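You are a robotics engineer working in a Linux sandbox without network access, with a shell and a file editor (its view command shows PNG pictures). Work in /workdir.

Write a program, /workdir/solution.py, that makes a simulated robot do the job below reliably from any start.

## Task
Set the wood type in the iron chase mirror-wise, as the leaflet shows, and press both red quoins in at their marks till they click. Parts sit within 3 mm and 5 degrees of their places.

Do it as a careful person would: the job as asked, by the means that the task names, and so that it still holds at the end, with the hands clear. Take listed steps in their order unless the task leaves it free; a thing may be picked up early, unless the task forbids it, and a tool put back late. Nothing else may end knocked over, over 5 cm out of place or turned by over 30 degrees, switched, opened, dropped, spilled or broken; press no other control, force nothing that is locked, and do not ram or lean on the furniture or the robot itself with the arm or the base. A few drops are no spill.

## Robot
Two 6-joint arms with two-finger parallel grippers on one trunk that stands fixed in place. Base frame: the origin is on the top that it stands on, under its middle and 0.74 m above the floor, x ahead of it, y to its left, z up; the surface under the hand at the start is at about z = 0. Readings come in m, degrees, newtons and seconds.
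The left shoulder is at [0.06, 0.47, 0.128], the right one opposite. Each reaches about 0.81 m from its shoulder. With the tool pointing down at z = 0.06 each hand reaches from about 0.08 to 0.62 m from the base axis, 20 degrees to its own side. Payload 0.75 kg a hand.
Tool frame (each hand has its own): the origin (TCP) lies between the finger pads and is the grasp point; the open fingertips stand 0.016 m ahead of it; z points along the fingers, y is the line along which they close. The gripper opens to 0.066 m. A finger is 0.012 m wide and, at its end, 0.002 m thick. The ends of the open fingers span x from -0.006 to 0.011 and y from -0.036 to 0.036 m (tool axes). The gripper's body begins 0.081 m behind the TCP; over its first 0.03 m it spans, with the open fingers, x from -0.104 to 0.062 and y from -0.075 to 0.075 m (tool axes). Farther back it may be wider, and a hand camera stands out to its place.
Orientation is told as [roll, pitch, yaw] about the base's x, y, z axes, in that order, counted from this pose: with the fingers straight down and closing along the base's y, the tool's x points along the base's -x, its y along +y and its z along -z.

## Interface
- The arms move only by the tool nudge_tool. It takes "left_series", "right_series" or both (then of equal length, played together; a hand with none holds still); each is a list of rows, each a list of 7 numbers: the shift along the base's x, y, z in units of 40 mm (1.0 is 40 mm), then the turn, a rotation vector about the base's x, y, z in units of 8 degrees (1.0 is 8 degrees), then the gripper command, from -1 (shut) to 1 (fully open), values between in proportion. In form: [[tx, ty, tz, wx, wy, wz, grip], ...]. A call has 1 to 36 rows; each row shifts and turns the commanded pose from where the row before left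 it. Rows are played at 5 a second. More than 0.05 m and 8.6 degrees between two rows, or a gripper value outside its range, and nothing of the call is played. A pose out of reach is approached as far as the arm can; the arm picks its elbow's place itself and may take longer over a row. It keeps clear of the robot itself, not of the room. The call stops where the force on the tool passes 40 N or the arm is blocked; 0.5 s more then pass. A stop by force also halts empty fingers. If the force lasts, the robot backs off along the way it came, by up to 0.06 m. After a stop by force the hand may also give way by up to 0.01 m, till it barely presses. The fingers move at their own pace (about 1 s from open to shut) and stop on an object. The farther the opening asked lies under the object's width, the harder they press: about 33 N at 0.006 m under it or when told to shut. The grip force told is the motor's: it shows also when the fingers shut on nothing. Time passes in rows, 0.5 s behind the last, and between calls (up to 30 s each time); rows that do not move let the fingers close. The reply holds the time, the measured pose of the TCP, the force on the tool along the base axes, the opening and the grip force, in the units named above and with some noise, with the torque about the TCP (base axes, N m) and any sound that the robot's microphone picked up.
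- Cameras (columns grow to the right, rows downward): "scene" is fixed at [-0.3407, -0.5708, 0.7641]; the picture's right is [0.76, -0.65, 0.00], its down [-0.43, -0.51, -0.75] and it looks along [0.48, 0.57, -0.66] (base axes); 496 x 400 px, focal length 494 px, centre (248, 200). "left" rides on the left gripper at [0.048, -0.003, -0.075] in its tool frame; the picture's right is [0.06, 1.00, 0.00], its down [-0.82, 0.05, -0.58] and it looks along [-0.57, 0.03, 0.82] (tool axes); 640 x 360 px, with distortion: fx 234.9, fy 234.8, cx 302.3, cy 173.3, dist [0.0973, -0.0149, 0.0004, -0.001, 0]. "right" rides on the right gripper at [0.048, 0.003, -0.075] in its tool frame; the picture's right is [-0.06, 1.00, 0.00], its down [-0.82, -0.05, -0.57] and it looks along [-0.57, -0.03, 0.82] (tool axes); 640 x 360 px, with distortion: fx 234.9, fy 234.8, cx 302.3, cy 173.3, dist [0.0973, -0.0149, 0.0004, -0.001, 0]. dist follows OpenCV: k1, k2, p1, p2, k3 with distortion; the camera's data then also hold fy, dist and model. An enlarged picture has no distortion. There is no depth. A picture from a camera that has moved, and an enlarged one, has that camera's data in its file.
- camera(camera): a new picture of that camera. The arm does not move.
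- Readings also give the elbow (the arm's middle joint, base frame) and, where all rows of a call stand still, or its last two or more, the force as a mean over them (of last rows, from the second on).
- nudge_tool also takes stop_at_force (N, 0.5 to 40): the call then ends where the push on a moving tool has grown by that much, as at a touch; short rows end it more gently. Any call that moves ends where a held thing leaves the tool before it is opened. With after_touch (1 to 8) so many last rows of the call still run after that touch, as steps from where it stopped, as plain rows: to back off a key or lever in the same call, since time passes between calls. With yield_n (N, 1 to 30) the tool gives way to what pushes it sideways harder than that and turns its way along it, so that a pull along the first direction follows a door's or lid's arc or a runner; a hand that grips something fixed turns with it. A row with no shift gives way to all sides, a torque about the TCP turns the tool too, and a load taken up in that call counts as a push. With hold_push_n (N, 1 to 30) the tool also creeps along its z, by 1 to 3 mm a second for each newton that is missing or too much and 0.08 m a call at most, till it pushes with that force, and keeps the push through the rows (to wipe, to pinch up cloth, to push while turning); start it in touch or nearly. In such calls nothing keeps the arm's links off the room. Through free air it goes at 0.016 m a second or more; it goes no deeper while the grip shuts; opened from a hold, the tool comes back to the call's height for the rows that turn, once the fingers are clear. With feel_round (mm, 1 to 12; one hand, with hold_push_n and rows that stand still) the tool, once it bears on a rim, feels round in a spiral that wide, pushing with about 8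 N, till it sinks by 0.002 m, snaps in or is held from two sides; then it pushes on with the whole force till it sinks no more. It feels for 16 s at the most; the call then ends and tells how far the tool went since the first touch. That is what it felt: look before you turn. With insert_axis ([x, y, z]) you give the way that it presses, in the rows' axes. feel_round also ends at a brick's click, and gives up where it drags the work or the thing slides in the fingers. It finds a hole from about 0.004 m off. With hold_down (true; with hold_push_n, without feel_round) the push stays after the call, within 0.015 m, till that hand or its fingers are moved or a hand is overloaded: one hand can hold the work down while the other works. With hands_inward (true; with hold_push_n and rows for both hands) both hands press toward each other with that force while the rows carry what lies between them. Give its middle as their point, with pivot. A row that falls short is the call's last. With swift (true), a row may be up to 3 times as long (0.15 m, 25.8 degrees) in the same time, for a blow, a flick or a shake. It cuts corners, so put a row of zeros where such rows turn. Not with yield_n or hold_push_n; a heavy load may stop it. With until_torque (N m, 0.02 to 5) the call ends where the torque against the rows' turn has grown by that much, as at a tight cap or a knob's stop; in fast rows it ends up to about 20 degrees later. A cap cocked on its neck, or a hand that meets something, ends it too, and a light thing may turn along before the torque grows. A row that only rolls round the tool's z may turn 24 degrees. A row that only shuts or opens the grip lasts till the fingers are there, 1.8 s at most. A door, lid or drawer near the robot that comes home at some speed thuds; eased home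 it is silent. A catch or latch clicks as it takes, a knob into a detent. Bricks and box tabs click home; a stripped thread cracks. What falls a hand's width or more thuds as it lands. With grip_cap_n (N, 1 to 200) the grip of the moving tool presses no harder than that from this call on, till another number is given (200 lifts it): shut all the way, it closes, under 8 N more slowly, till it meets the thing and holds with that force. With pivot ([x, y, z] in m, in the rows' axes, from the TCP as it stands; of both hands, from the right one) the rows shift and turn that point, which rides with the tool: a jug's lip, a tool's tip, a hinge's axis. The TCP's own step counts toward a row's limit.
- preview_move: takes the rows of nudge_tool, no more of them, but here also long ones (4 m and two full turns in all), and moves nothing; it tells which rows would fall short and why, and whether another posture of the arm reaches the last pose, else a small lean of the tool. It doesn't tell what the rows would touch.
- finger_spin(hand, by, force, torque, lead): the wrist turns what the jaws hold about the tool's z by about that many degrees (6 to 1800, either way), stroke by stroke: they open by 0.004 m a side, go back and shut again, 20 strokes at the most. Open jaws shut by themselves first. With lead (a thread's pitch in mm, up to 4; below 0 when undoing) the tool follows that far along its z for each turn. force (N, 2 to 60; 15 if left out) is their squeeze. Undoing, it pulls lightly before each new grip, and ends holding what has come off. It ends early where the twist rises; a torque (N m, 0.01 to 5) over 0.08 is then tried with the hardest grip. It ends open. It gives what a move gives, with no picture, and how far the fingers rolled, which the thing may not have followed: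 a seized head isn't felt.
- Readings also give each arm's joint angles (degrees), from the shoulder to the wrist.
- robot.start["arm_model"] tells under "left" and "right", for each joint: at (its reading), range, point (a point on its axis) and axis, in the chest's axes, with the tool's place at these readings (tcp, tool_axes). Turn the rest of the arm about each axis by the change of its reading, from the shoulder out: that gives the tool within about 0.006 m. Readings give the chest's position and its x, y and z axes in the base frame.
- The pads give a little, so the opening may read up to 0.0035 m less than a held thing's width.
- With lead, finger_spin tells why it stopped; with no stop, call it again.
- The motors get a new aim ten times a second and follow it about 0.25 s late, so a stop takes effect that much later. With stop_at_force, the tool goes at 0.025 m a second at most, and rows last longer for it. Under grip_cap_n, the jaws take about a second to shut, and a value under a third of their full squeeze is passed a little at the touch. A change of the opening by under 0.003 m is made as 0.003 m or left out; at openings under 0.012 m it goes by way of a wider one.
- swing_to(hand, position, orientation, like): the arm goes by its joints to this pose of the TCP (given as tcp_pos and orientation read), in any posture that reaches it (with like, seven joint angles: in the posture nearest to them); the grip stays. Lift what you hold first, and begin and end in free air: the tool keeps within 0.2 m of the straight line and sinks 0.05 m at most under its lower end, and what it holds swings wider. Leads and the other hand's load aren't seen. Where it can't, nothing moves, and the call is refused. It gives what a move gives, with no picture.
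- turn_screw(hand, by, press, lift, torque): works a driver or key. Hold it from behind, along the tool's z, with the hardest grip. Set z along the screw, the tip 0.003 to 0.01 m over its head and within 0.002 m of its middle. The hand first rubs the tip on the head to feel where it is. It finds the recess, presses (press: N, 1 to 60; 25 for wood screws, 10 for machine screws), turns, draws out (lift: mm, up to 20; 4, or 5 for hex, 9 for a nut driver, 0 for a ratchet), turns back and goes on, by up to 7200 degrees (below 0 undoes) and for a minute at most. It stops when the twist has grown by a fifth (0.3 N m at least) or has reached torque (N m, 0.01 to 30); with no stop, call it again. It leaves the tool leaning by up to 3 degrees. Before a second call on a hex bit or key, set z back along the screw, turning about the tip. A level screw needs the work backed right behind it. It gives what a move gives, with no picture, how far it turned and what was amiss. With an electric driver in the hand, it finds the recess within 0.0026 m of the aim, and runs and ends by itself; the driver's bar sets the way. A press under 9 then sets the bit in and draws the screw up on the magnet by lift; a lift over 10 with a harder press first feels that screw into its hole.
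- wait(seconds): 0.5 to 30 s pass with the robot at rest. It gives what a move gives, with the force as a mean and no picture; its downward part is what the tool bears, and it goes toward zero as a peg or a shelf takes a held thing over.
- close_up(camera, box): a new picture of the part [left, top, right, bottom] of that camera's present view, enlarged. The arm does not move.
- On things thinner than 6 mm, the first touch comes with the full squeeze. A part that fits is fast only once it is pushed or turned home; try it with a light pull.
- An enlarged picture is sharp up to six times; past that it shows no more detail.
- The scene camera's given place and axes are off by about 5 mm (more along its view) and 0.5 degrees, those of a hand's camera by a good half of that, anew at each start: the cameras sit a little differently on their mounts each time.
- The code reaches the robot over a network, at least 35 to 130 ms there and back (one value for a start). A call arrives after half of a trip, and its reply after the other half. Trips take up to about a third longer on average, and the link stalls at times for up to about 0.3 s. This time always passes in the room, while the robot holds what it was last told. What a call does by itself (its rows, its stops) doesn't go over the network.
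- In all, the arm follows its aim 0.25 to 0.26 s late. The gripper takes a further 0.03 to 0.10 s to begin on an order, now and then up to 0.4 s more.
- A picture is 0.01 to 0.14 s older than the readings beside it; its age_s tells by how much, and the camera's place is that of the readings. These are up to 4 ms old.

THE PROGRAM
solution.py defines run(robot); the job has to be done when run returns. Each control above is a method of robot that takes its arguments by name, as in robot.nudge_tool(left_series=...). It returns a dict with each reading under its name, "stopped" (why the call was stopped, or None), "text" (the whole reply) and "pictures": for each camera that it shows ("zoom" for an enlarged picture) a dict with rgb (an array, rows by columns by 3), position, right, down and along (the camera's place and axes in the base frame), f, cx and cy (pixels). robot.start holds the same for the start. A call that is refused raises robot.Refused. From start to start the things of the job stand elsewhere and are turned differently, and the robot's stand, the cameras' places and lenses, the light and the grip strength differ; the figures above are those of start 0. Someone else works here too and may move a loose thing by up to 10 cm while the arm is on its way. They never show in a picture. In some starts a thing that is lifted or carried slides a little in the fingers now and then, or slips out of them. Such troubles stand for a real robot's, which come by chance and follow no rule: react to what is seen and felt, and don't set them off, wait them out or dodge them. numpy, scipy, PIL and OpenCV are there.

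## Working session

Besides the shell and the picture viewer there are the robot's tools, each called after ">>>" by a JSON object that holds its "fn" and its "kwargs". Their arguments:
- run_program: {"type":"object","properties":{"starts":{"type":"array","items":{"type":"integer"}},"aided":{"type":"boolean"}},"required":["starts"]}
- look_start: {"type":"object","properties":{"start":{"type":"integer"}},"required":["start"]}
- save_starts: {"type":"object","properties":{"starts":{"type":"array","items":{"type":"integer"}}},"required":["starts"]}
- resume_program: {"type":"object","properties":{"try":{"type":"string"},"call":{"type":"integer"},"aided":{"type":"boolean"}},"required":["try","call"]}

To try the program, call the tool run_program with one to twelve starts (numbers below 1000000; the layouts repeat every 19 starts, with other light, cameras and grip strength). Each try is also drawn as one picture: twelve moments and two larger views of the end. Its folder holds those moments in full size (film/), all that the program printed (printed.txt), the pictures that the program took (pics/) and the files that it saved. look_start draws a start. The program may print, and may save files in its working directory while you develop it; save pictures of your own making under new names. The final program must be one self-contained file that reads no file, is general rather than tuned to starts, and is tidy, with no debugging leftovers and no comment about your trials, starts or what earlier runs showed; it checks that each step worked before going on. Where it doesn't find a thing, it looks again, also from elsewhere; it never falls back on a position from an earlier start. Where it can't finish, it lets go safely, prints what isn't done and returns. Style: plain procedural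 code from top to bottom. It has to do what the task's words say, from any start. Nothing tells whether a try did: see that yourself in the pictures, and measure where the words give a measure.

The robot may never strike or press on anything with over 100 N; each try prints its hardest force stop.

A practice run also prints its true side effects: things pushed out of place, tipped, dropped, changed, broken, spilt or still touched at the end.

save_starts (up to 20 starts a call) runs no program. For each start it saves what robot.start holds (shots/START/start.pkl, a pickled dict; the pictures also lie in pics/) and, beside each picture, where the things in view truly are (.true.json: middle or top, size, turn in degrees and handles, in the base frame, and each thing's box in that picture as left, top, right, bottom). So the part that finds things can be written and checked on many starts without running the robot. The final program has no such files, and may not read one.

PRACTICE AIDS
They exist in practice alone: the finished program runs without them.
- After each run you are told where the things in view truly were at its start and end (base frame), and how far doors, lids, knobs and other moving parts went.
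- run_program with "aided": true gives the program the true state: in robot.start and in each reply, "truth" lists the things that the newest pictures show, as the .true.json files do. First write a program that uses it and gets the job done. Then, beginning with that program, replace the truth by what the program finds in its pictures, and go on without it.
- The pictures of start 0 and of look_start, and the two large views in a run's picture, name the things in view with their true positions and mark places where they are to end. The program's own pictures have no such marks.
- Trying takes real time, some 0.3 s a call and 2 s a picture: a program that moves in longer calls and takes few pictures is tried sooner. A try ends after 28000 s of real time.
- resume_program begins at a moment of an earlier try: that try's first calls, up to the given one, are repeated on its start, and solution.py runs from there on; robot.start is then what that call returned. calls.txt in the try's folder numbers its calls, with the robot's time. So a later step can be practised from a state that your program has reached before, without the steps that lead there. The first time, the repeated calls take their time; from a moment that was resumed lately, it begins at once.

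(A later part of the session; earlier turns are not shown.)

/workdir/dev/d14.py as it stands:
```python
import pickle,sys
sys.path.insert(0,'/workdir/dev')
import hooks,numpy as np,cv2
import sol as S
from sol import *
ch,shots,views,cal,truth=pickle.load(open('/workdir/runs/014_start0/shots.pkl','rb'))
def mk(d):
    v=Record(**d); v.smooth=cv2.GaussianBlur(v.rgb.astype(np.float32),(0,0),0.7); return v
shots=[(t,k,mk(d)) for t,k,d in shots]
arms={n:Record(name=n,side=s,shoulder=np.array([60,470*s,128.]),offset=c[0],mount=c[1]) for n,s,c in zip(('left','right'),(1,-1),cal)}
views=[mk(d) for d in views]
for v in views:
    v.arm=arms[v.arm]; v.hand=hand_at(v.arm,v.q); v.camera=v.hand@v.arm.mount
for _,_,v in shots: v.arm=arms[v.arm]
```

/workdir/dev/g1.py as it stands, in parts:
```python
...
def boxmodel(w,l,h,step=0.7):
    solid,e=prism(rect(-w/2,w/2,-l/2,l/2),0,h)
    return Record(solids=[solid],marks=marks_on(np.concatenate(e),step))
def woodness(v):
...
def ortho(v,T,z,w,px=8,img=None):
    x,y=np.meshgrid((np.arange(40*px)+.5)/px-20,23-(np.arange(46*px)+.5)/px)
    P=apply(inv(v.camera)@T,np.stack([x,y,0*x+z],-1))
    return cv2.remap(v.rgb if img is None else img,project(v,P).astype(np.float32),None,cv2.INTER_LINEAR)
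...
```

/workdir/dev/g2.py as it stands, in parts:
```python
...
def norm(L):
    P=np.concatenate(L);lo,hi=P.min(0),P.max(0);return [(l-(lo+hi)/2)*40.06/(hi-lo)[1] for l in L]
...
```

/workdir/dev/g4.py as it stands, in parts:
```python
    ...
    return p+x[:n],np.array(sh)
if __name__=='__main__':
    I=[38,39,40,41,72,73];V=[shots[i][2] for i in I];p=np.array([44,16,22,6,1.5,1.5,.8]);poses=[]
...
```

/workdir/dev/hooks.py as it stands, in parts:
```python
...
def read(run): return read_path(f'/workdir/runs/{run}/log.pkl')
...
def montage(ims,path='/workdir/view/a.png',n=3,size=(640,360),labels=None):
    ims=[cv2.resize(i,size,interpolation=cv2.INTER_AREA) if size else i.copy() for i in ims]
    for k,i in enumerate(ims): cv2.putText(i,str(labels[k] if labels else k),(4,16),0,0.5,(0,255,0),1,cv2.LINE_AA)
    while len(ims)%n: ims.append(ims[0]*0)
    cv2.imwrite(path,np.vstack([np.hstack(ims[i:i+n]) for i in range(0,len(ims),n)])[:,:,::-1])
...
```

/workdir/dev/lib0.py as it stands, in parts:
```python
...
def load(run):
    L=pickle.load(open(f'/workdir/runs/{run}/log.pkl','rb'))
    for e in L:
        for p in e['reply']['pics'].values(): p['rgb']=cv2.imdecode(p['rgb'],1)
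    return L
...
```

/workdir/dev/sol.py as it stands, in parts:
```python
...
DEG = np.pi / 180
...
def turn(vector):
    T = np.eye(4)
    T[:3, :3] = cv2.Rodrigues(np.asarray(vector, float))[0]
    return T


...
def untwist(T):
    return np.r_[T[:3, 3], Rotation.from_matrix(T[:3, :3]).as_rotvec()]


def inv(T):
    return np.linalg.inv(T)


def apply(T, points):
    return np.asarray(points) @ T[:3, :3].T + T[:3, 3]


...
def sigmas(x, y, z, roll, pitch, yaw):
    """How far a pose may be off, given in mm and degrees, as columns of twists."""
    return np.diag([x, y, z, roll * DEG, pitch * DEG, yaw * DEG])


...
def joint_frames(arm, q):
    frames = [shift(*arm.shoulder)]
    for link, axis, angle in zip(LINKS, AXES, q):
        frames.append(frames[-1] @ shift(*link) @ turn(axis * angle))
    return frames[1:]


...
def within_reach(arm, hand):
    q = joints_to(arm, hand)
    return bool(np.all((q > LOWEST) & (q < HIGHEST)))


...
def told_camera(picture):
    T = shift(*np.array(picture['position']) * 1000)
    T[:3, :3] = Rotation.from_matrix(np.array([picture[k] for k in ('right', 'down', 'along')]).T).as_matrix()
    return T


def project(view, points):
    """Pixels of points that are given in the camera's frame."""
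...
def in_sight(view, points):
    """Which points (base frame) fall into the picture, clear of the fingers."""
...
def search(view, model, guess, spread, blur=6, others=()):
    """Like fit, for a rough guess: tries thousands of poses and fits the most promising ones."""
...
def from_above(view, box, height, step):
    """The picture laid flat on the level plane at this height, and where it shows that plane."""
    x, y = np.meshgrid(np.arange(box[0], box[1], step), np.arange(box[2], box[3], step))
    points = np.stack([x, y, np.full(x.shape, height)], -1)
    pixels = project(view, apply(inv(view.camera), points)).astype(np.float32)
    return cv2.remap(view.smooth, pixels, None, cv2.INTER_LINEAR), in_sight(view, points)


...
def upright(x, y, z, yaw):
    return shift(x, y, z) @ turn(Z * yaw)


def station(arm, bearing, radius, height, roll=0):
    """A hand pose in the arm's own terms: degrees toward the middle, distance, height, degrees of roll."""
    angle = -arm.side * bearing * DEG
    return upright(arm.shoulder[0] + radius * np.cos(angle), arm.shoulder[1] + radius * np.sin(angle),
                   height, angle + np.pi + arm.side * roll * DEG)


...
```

```bash
cd /workdir/dev; ls ../runs | tail -3; cat > p1.py <<'E'
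import pickle,re,numpy as np,collections
from sol import *
np.set_printoptions(precision=1,suppress=True,linewidth=200)
D=[x for r in ('015_start0','015_start1') for x in pickle.load(open(f'/workdir/runs/{r}/prev.pkl','rb'))]
print(collections.Counter(re.sub(r'[-\d.]+','#',re.split(';',t)[0])[-70:] for *_,t in D).most_common(8))
rows=[]
for side,goal,q,n,t in D:
    arm=Record(side=side,shoulder=np.array([60,470*side,128.]),offset=np.zeros(6))
    near=np.hypot(*goal[:2,3])>160
    bad='short' in t
    m=re.search(r'short by ([\d.]+) m',t)
    rows.append((near,bad,float(m[1])*1000 if m else 0,arm,goal,q,t))
if __name__=='__main__':
  for near in (True,False):
    R=[r for r in rows if r[0]==near];print(near,len(R),np.mean([r[1] for r in R]))
    c=(lambda r:r[3].shoulder[:2]) if near else (lambda r:np.zeros(2))
    for lo in range(40,240,15):
        s=[r[1] for r in R if lo<=np.hypot(*(r[4][:2,3]-c(r)))<lo+15]
        if s: print(' ',lo,len(s),round(np.mean(s),2),end=';')
    print()
E
python3 p1.py
```

```text
014_start15
015_start0
015_start1
[('every row is in reach', 473), ("nd would fall short: row # (row #: the arm would meet the robot's body", 465), ("would fall short: row #, # (row #: the arm would meet the robot's body", 59), ('ld fall short: row # (row #: joint # at its end (# is at the shoulder)', 3)]
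True 500 0.524
  85 40 1.0;  100 54 1.0;  115 46 0.98;  130 57 0.75;  145 53 0.57;  160 65 0.42;  175 50 0.24;  190 51 0.18;  205 62 0.03;  220 22 0.0;
False 500 0.53
  40 54 0.96;  55 70 0.93;  70 79 0.73;  85 59 0.69;  100 78 0.28;  115 76 0.26;  130 68 0.1;  145 16 0.0;
```

```bash
cd /workdir/dev; cat > p2.py <<'E'
from p1 import *
from scipy.optimize import minimize
R=[r for r in rows if 'at its end' not in r[6]]
G=np.array([r[4] for r in R]);bad=np.array([r[1] for r in R]);near=np.array([r[0] for r in R])
SH=np.array([r[3].shoulder for r in R]);FR=np.array([joint_frames(r[3],r[5]) for r in R])
def seg(P,a,b):
    d=b-a;t=np.clip(((P-a)*d).sum(-1)/(d*d).sum(-1),0,1);return np.linalg.norm(P-a-t[...,None]*d,axis=-1)
def gaps(p):
    B=p[:24].reshape(6,4);B=np.r_[B,B*(1,-1,1,1)];rb,hb,ru,rp,ax,z0,rp0=p[24:31]
    P=np.einsum('nij,kj->nki',G[:,:3,:3],B[:,:3])+G[:,None,:3,3]
    sh=SH[:,None];k=FR[:,1]@np.array([0,0,300,1.])
    g=[seg(P,sh*(1,1,0),sh*(1,1,0)+Z*hb)-rb,seg(P,sh,k[:,None,:3])-ru,seg(P,Z*z0,np.array([ax,0,400]))-rp,seg(P,Z*0,Z*z0)-rp0]
    return np.array(g)-B[:,3]
p0=np.r_[0,30,10,10, 0,45,70,25, -70,40,125,35, 25,40,125,35, 60,0,120,35, 0,0,200,40, 65,110,35,22,-120,50,42.]
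def loss(p,s):
    g=gaps(p).min((0,2));return np.logaddexp(0,np.where(bad,g,-g)/s).sum()+((p-p0)**2).sum()/25**2
p=p0
for s in (10,5,3):
    p=minimize(loss,p,args=(s,),method='L-BFGS-B',options=dict(maxiter=60,eps=.05)).x
    g=gaps(p);m=g.min((0,2));print(s,'wrong',((m<0)!=bad)[near].sum(),((m<0)!=bad)[~near].sum(),'worst',np.sort(m[bad])[-5:],np.sort(m[~bad])[:5])
print(p[:24].reshape(6,4),p[24:]);print(collections.Counter(zip(g.min(2).argmin(0)[abs(m)<20],g.min(0).argmin(1)[abs(m)<20]%6)))
E
time python3 p2.py
```

```text
[('every row is in reach', 473), ("nd would fall short: row # (row #: the arm would meet the robot's body", 465), ("would fall short: row #, # (row #: the arm would meet the robot's body", 59), ('ld fall short: row # (row #: joint # at its end (# is at the shoulder)', 3)]
10 wrong 24 34 worst [15.4 18.6 39.7 69.1 81. ] [-20.7 -15.5 -14.4 -14.2 -13.8]
5 wrong 22 32 worst [18.3 21.  35.8 68.3 79.1] [-17.6 -13.1 -10.7  -9.3  -7.7]
3 wrong 20 34 worst [16.4 24.4 32.5 68.3 78.2] [-15.9 -10.2  -9.4  -7.6  -6.4]
[[  0.7  33.   21.5  34.5]
 [ -1.9  49.9  75.9  44. ]
 [-70.6   8.6 130.6  43.9]
 [ 15.8  33.4 122.4  24.2]
 [ 71.1  -2.8 140.9  15.6]
 [ -8.4  13.4 196.2  39.5]] [ 94.4  44.6  34.3  21.3 -94.7  24.1  41.5]
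Counter({(np.int64(3), np.int64(0)): 90, (np.int64(0), np.int64(1)): 76, (np.int64(0), np.int64(0)): 74, (np.int64(2), np.int64(1)): 48, (np.int64(2), np.int64(2)): 31, (np.int64(2), np.int64(4)): 17, (np.int64(3), np.int64(1)): 15, (np.int64(0), np.int64(2)): 9, (np.int64(0), np.int64(4)): 9, (np.int64(2), np.int64(5)): 7, (np.int64(2), np.int64(0)): 3, (np.int64(1), np.int64(2)): 3, (np.int64(2), np.int64(3)): 1})
real	0m48.547s
user	1m0.315s
sys	0m0.324s
```

```bash
cd /workdir/dev; python3 -c "
from d14 import *
I=[0,2,4,5,6,7,8,11,12,13,20,25]
hooks.montage([((views[i].rgb/255.)**.8*255).astype(np.uint8) for i in I],n=3,labels=I)
print(untwist(ch))
"
```

```text
[281.27   2.69  10.     0.     0.     0.01]
```

View /workdir/view/a.png

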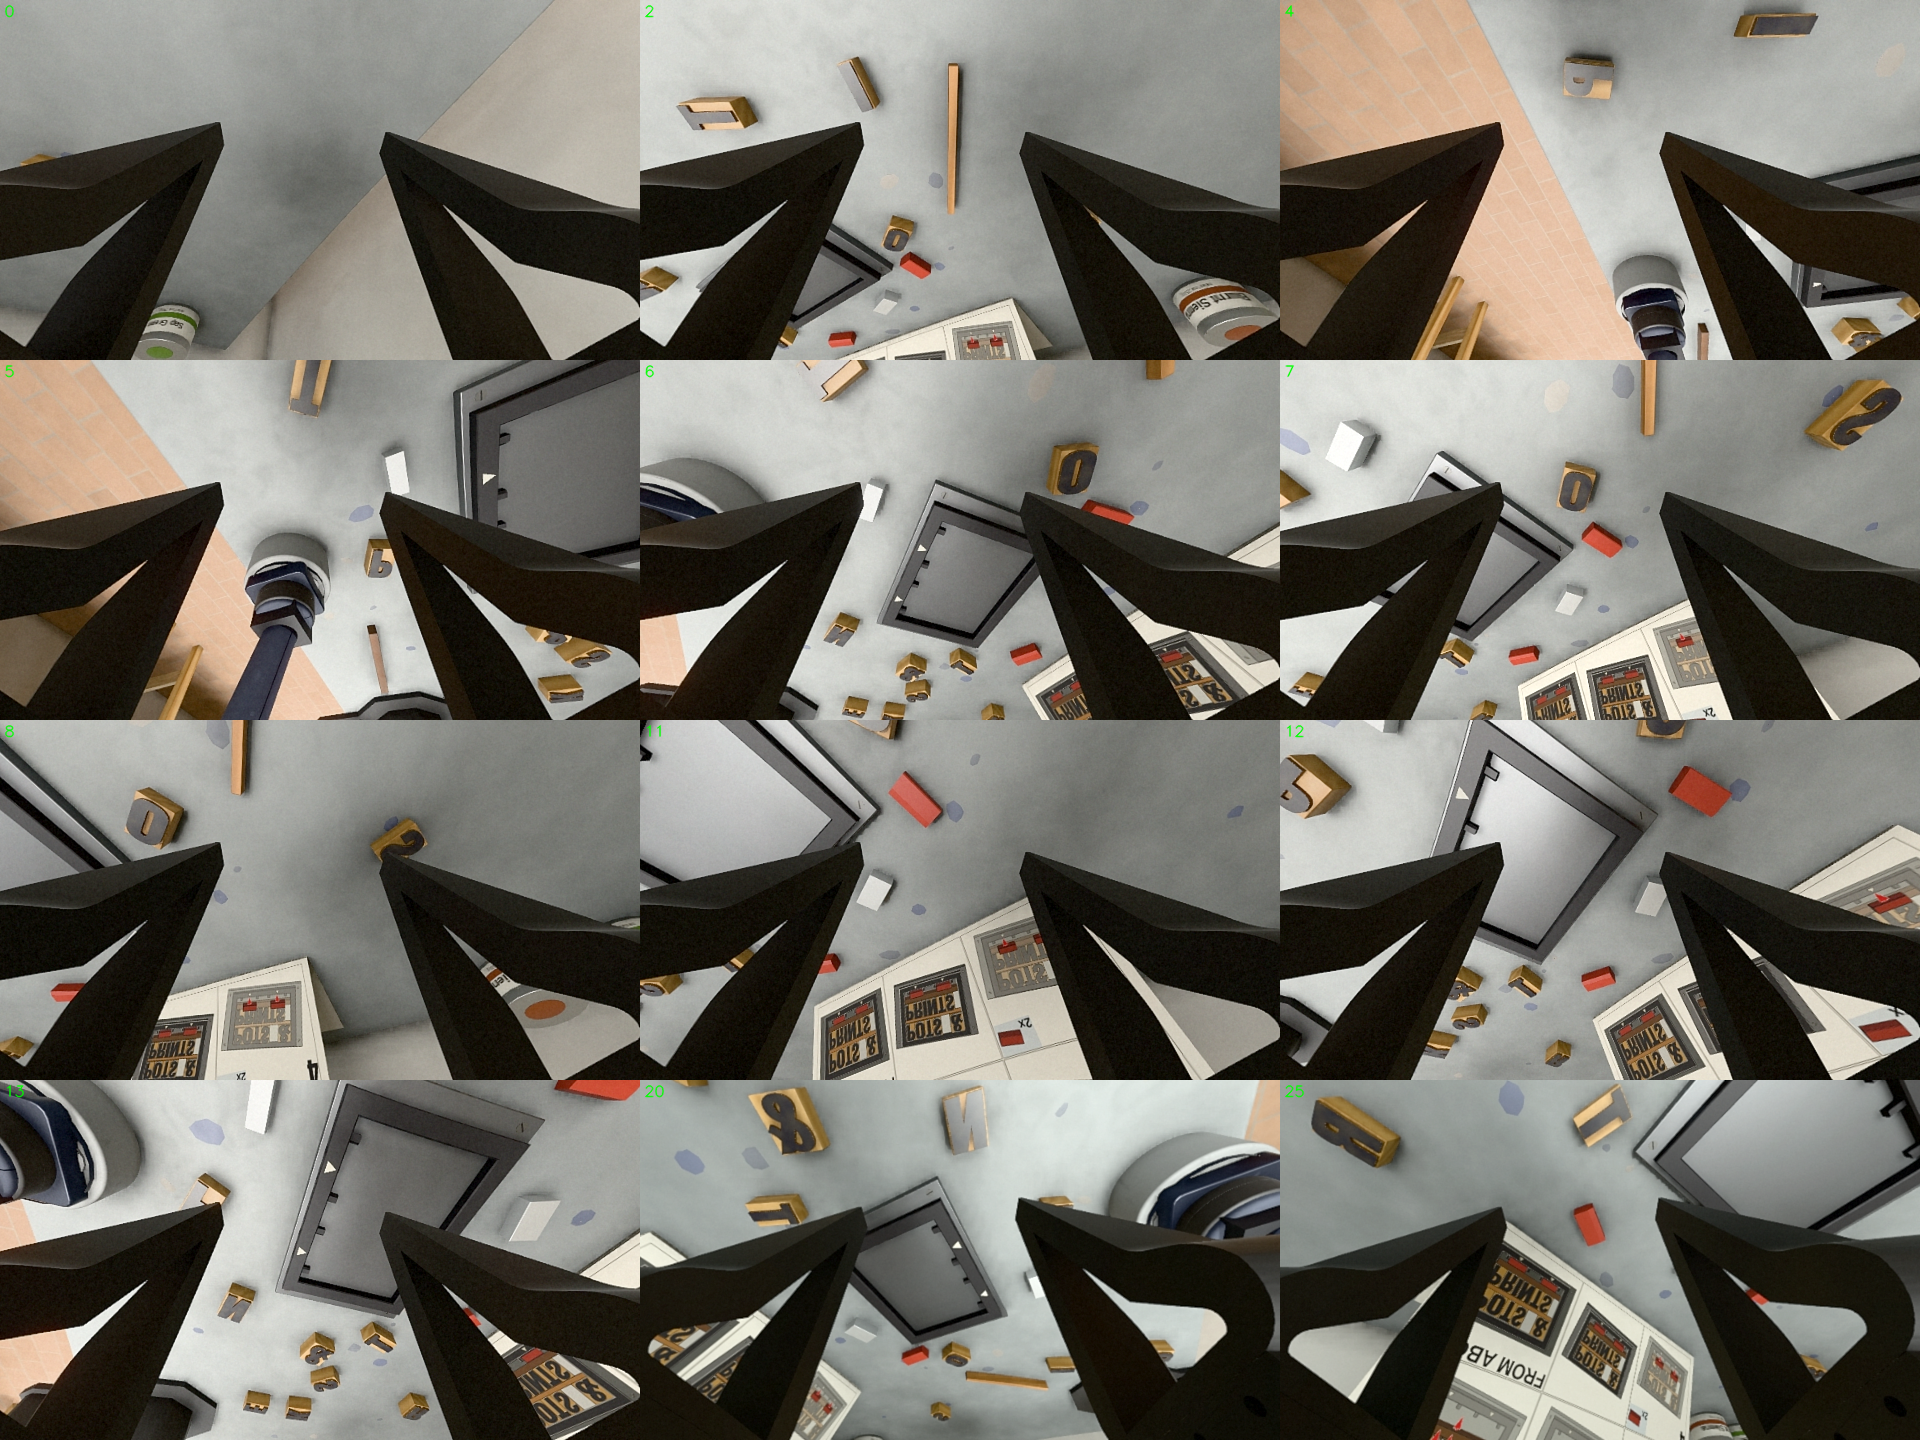

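```bash
cd /workdir/dev; cat > m1.py <<'E'
from d14 import *
def mosaic(views,z=0,box=(-80,680,-680,680)):
    best=None
    for v in views:
        im,seen=from_above(v,box,z,1)
        x,y=np.meshgrid(np.arange(box[0],box[1]),np.arange(box[2],box[3]))
        d=np.hypot(x-v.camera[0,3],y-v.camera[1,3])+1e4*~seen
        if best is None: best,out=d,im*seen[...,None]
        else: m=(d<best)&seen;out[m]=im[m];best=np.minimum(best,d)
    out[best>400]=0
    return np.ascontiguousarray(out.transpose(1,0,2)[::-1,::-1]).astype(np.uint8),best
if __name__=='__main__':
    im,_=mosaic(views)
    for x in range(0,680,100): cv2.putText(im,str(x),(0,680-x),0,.5,(255,0,0)); cv2.line(im,(30,680-x),(45,680-x),(255,0,0))
    for y in range(-600,680,100): cv2.putText(im,str(y),(680-y,755),0,.5,(255,0,0)); cv2.line(im,(680-y,730),(680-y,745),(255,0,0))
    cv2.imwrite('/workdir/view/a.png',im[:,:,::-1])
E
python3 m1.py
```

```text
(no output)
```

View /workdir/view/a.png

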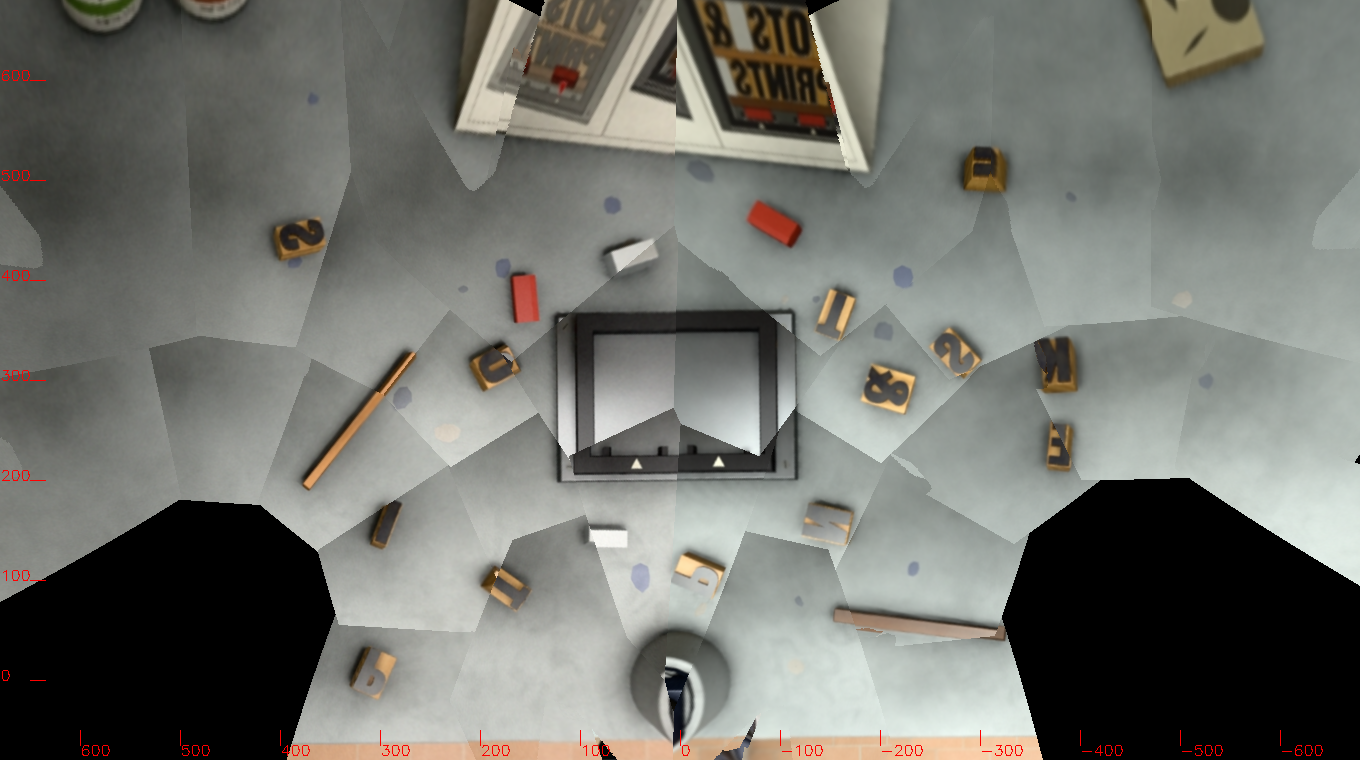

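```bash
cd /workdir/dev; cat > l1.py <<'E'
from d14 import *
import json
foot=upright(529,17,0,-5.4*DEG)
def rectify(v,T):
    a,b=np.meshgrid(np.arange(230,-230,-1.),np.arange(340,-20,-1.))
    P=apply(T,np.stack([0*a,a,b],-1));px=project(v,apply(inv(v.camera),P)).astype(np.float32)
    return cv2.remap(v.rgb,px,None,cv2.INTER_LINEAR),in_sight(v,P)
from scipy.optimize import minimize
def T_(p): return upright(p[0],p[1],0,p[2]*DEG)@turn(Y*p[3]*DEG)
I=[7,8,11,12,21,22,25,26]
def cost(p,s):
    R=[rectify(views[i],T_(p)) for i in I];g=[cv2.GaussianBlur(np.log(r[0].mean(2)+20),(0,0),s)-cv2.GaussianBlur(np.log(r[0].mean(2)+20),(0,0),4*s) for r in R]
    m=[cv2.erode(r[1].astype(np.uint8),np.ones((15,15)))>0 for r in R];num=den=0
    for a in range(len(I)):
        for b in range(a):
            k=m[a]&m[b];k[:,:40]=k[:,-40:]=k[330:]=False;k[:60]=False;num+=(g[a][k]*g[b][k]).sum();den+=(g[a][k]**2+g[b][k]**2).sum()/2
    return -num/den
p=np.array([529,17,-5.4,25.])
p[3]=min(range(10,45,3),key=lambda l:cost(np.r_[p[:3],l],4))
r=minimize(lambda x:cost(np.r_[x[0],17,x[1:]],2),p[[0,2,3]],method='Nelder-Mead',options=dict(initial_simplex=p[[0,2,3]]+np.r_[np.zeros((1,3)),np.diag([3,1,2])],maxfev=70));print(r.x,r.fun)
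p=np.r_[r.x[0],17,r.x[1:]]
sc=pickle.load(open('/workdir/shots/0/start.pkl','rb'))['pictures']['scene']
sv=Record(rgb=sc['rgb'],dist=(0,0,0,0),focal=np.array([sc['f']]*2),centre=np.array([sc['cx'],sc['cy']])-.5,camera=told_camera(sc),covered=np.zeros(sc['rgb'].shape[:2],bool))
ims=[rectify(v,T_(p))[0] for v in [views[i] for i in (8,11,12,25,26)]+[sv]]
hooks.montage(ims,n=3,size=None)
E
python3 l1.py
```

```text
[524.43  -6.18  29.54] -0.8619983026417986
```

View /workdir/view/a.png

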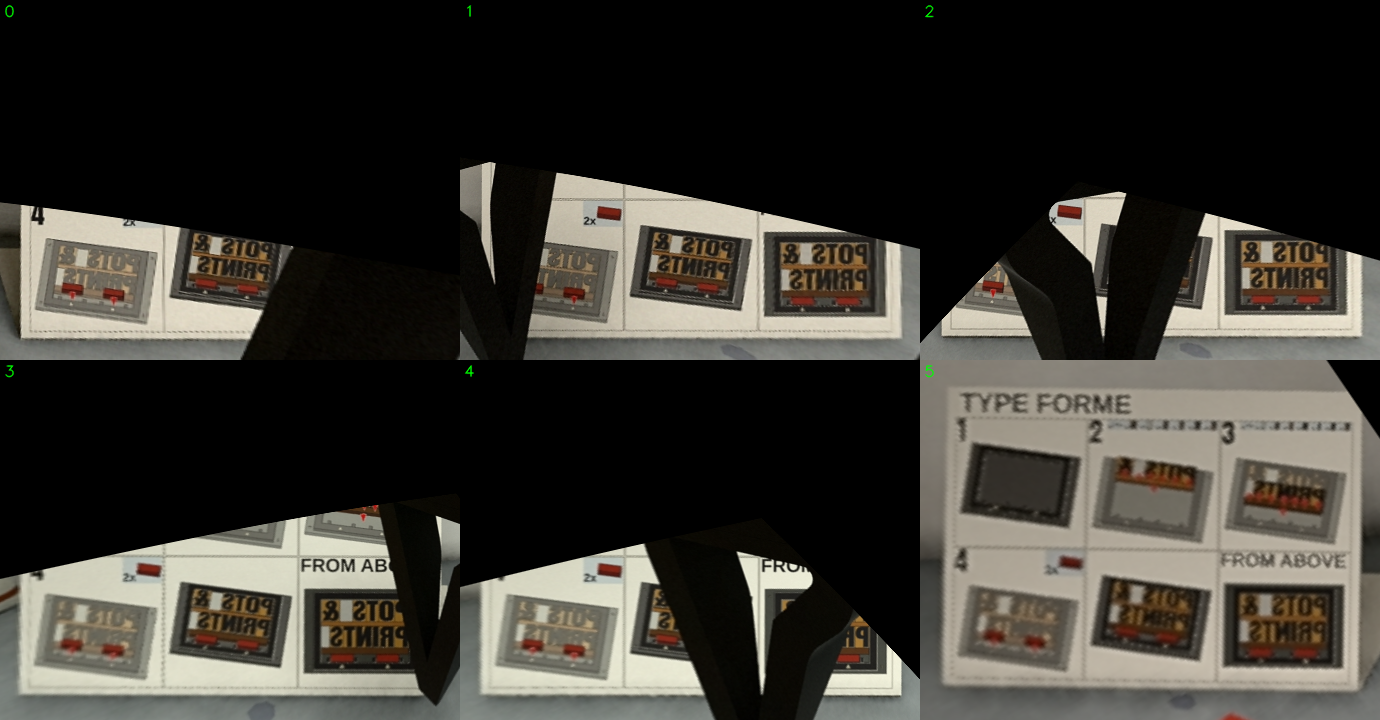

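```bash
cd /workdir/dev; cat > e1.py <<'E'
from g1 import *
ims=[]
for c,yaw,w in (((312,-378),3,30),((232,-380),-4,23),((156,296),-111+90,14)):
    R=[]
    for i,v in enumerate(views):
        T=upright(*c,0,(yaw+90)*DEG)
        if np.hypot(*(v.camera[:2,3]-c))<130 and in_sight(v,apply(T,[(a,b,23) for a in(-15,15) for b in(-22,22)])).all():
            r=search(v,boxmodel(w,42,20,1),T,sigmas(3,3,1,.3,.3,4),blur=3);R.append((r.share,i,r.pose))
    for s,i,T in sorted(R,key=lambda r:-r[0])[:2]:
        print(i,round(s,2),untwist(T));ims.append(((ortho(views[i],T,23,0,10)/255.)**.7*255).astype(np.uint8))
hooks.montage(ims,n=4,size=None)
E
python3 e1.py
```

```text
Traceback (most recent call last):
  File "/workdir/dev/e1.py", line 8, in <module>
    r=search(v,boxmodel(w,42,20,1),T,sigmas(3,3,1,.3,.3,4),blur=3);R.append((r.share,i,r.pose))
  File "/workdir/dev/sol.py", line 458, in search
    marks = visible_marks(view, model, guess, others)
  File "/workdir/dev/sol.py", line 384, in visible_marks
    marks[:, 0] -= model.bevel * (share * marks[:, 2] + (1 - share) * marks[:, 3])
                   ^^^^^^^^^^^
AttributeError: 'types.SimpleNamespace' object has no attribute 'bevel'
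```

View /workdir/view/a.png

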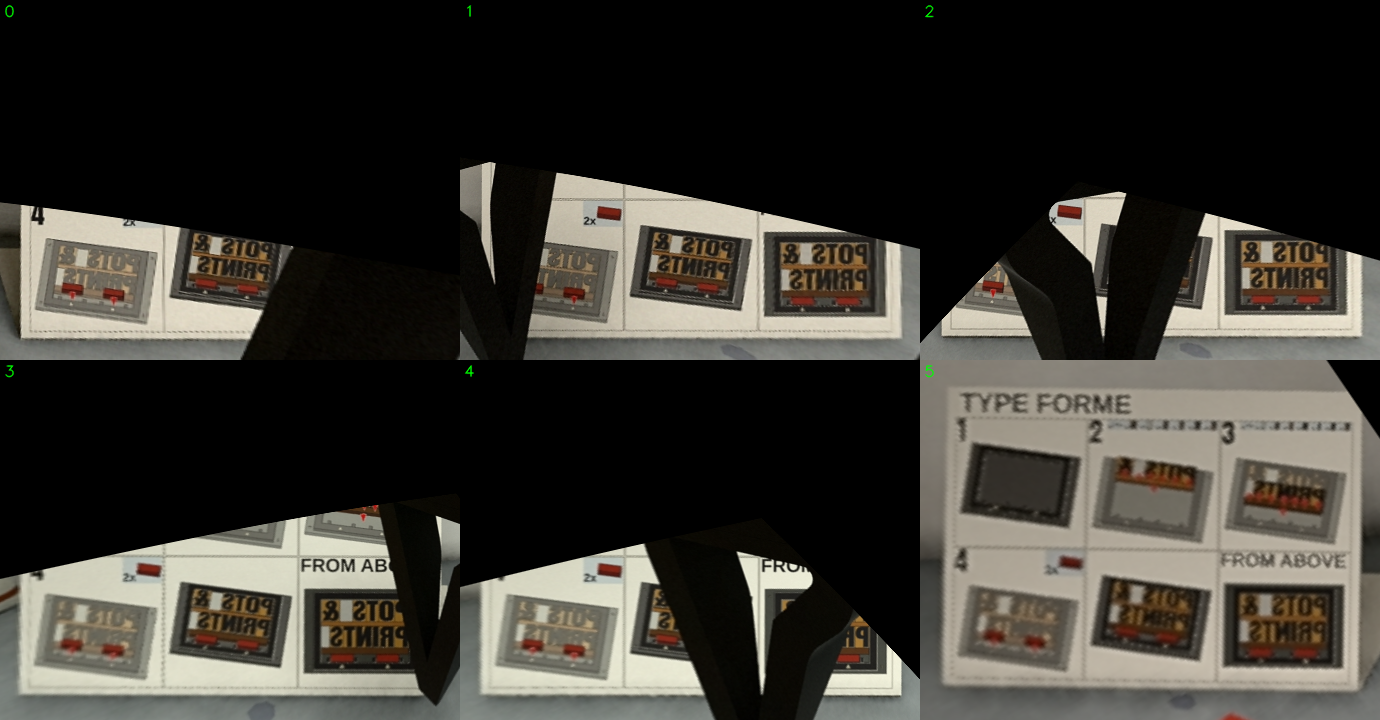

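```bash
cd /workdir/dev; sed -i 's/Record(solids=\[solid\]/Record(bevel=.6,solids=[solid]/' g1.py; python3 e1.py
```

```text
16 0.65 [ 230.02 -381.14   -1.33    0.      0.      1.47]
15 0.62 [ 230.54 -380.68   -2.37    0.01   -0.      1.46]
3 0.45 [152.39 296.2   -0.88  -0.     0.01   1.19]
```

View /workdir/view/a.png

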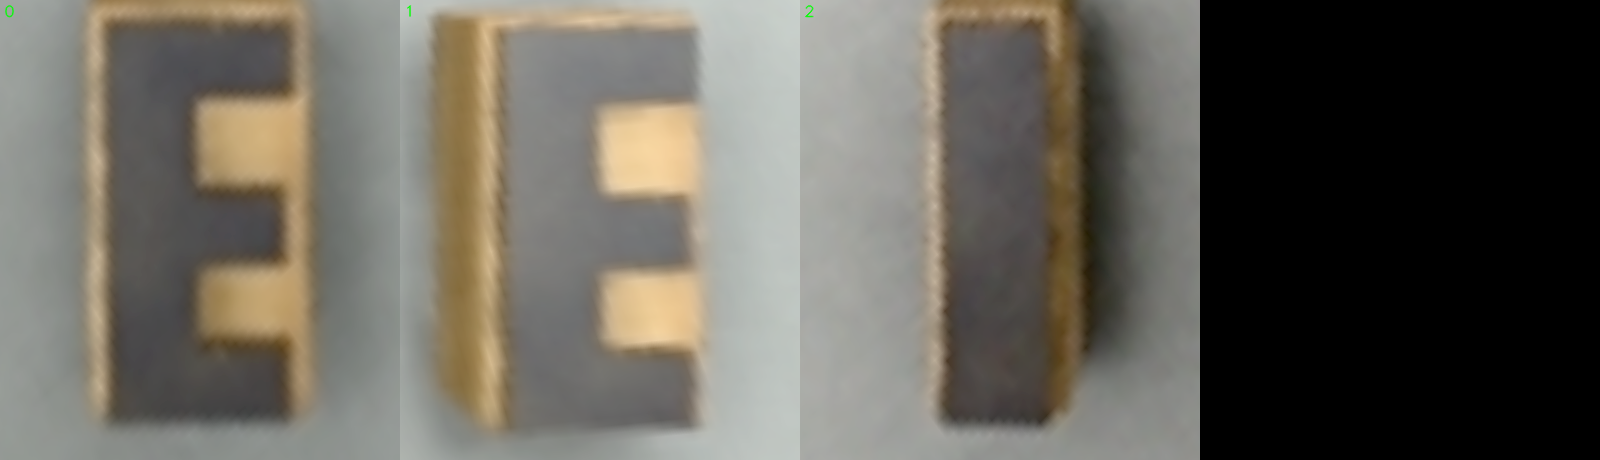

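```bash
cd /workdir/dev; cat > cov.py <<'E'
from d14 import *
import glob,json
v0=views[2];arm=v0.arm
P=np.array([t['centre'] for k in range(19) for f in glob.glob(f'/workdir/shots/{k}/pics/*.true.json') for t in (lambda d:d if isinstance(d,list) else d.get('things',list(d.values())[0]))(json.load(open(f))) if 'centre' in t])*1000
x,y=np.meshgrid(np.arange(-30,580,10.),np.arange(-640,641,10.));G=np.stack([x,y,0*x+15],-1)
ring=np.array([(27*np.cos(a),27*np.sin(a),z) for a in np.arange(8)*np.pi/4 for z in (-15,8)])
def cover(st):
    n=np.zeros(x.shape)
    for side in (1,-1):
        a=arms['left' if side>0 else 'right'];v=Record(**vars(views[2 if side>0 else 16]))
        for b,r,h,roll,lean in st:
            H=station(a,b,r,h,roll)@turn(Y*lean*DEG);v.camera=H@a.mount
            if not within_reach(a,H): print('unreach',b,r)
            n+=in_sight(v,G[:,:,None]+ring).all(-1)&(np.hypot(x-v.camera[0,3],y-v.camera[1,3])<0.85*v.camera[2,3])
    return n
old=[(b,r,150,0 if b<80 or r<300 else -25,0) for r,B in ((180,(-30,5,40,75,110)),(340,(88,68,48,28,8,-12)),(450,(42,58,74))) for b in B]
new=[(b,r,h,0,l) for r,h,l,B in ((160,160,-14,(-30,15,60,105)),(255,170,0,(105,75,45,15,-15)),(345,170,0,(-8,14,36,58,80)),(440,170,0,(76,58,40,22,4))) for b in B]
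ims=[]
for st in (old,new):
    n=cover(st);im=np.zeros(n.shape+(3,),np.uint8);im[n==1]=(120,120,0);im[n>1]=(0,130,0)
    im=cv2.resize(np.ascontiguousarray(im.transpose(1,0,2)[::-1,::-1]),None,fx=7,fy=7,interpolation=0)
    for p in P: cv2.circle(im,(int((645-p[1])*.7),int((575-p[0])*.7)),2,(255,255,255),-1)
    ims.append(im)
hooks.montage(ims,n=1,size=None)
E
python3 cov.py
```

```text
(no output)
```

View /workdir/view/a.png

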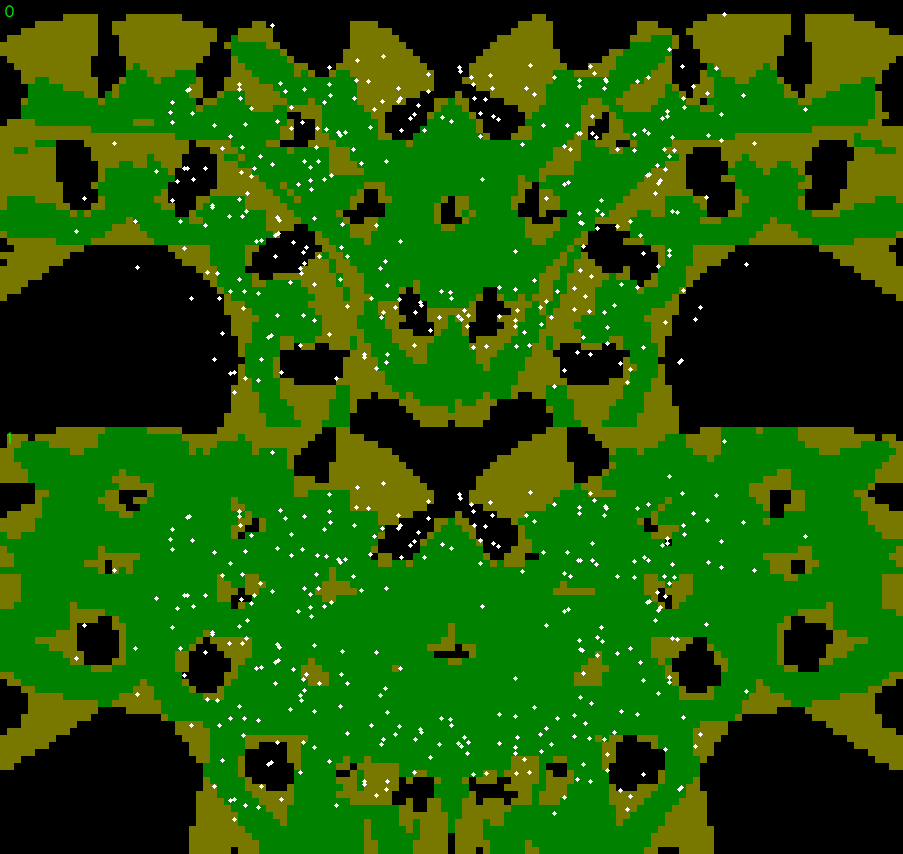

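```bash
cd /workdir/dev; python3 - <<'E'
s=open('cov.py').read()
s=s[:s.index('old=')]+'''old=[(b,r,170,-90,0) for r,B in ((220,range(-40,111,20)),(410,range(90,-21,-11))) for b in B]
new=[(b,r,170,90,0) for r,B in ((220,range(-20,131,20)),(410,range(90,-11,-10))) for b in B]
print(len(old),len(new))
'''+s[s.index('ims=[]'):]
open('cov.py','w').write(s)
E
python3 cov.py
```

```text
19 19
```

View /workdir/view/a.png

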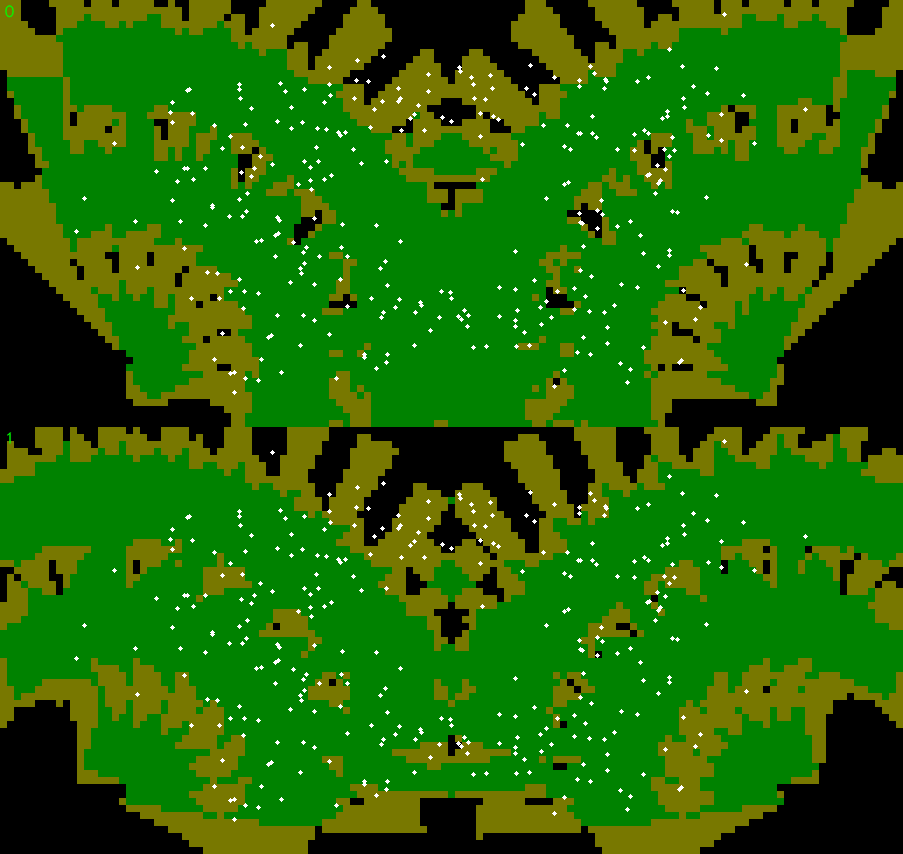

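```bash
cd /workdir/dev; python3 - <<'E'
s=open('cov.py').read()
s=s[:s.index('old=')]+'''
roi=(x<=540)&(abs(y)<=590)&(np.hypot(x-60,abs(y)-470)>120)&(np.hypot(x,y)>70)&(x>=-20)
a=arms['left'];C=[];M=[]
for r in range(170,500,30):
    for b in range(-30,116,6):
        for roll in (-90,-45,0,45,90):
            H=station(a,b,r,180,roll)
            if H[0,3]>480 or np.hypot(*H[:2,3])<170 or not within_reach(a,H) or (r<200 and abs(roll)>50): continue
            v=Record(**vars(v0));v.camera=H@a.mount
            near=roi&(np.hypot(x-v.camera[0,3],y-v.camera[1,3])<0.8*v.camera[2,3]);m=np.zeros(x.shape,np.int8)
            m[near]=in_sight(v,G[near][:,None]+ring).all(-1);C.append((b,r,180,roll,0));M.append((m+m[::-1])[:65][roi[:65]])
M=np.array(M);cost=np.array([10,1.5,.2]+[0]*60);sel=[]
for it in range(80):
    if len(sel)==18: sel.pop(0)
    n=M[sel].sum(0);sel.append(int(cost[n+M].sum(1).argmin()))
new=sorted(C[i] for i in sel);print([(b,r,o) for b,r,h,o,l in new]);n=M[sel].sum(0);print((n==0).mean(),(n==1).mean())
old=new
'''+s[s.index('ims=[]'):].replace('(old,new)','(new,)')
open('cov2.py','w').write(s)
E
time python3 cov2.py
```

```text
[(-18, 410, -90), (-12, 170, 45), (6, 170, 45), (6, 380, 45), (12, 320, 0), (24, 170, -45), (24, 380, 0), (42, 170, 45), (42, 470, -90), (42, 470, 45), (42, 470, 90), (48, 470, -90), (54, 170, -45), (54, 380, -90), (72, 350, 0), (78, 290, -90), (84, 320, -90), (90, 170, -45)]
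0.008451656524678837 0.16024340770791076
real	0m3.878s
user	0m3.526s
sys	0m0.496s
```

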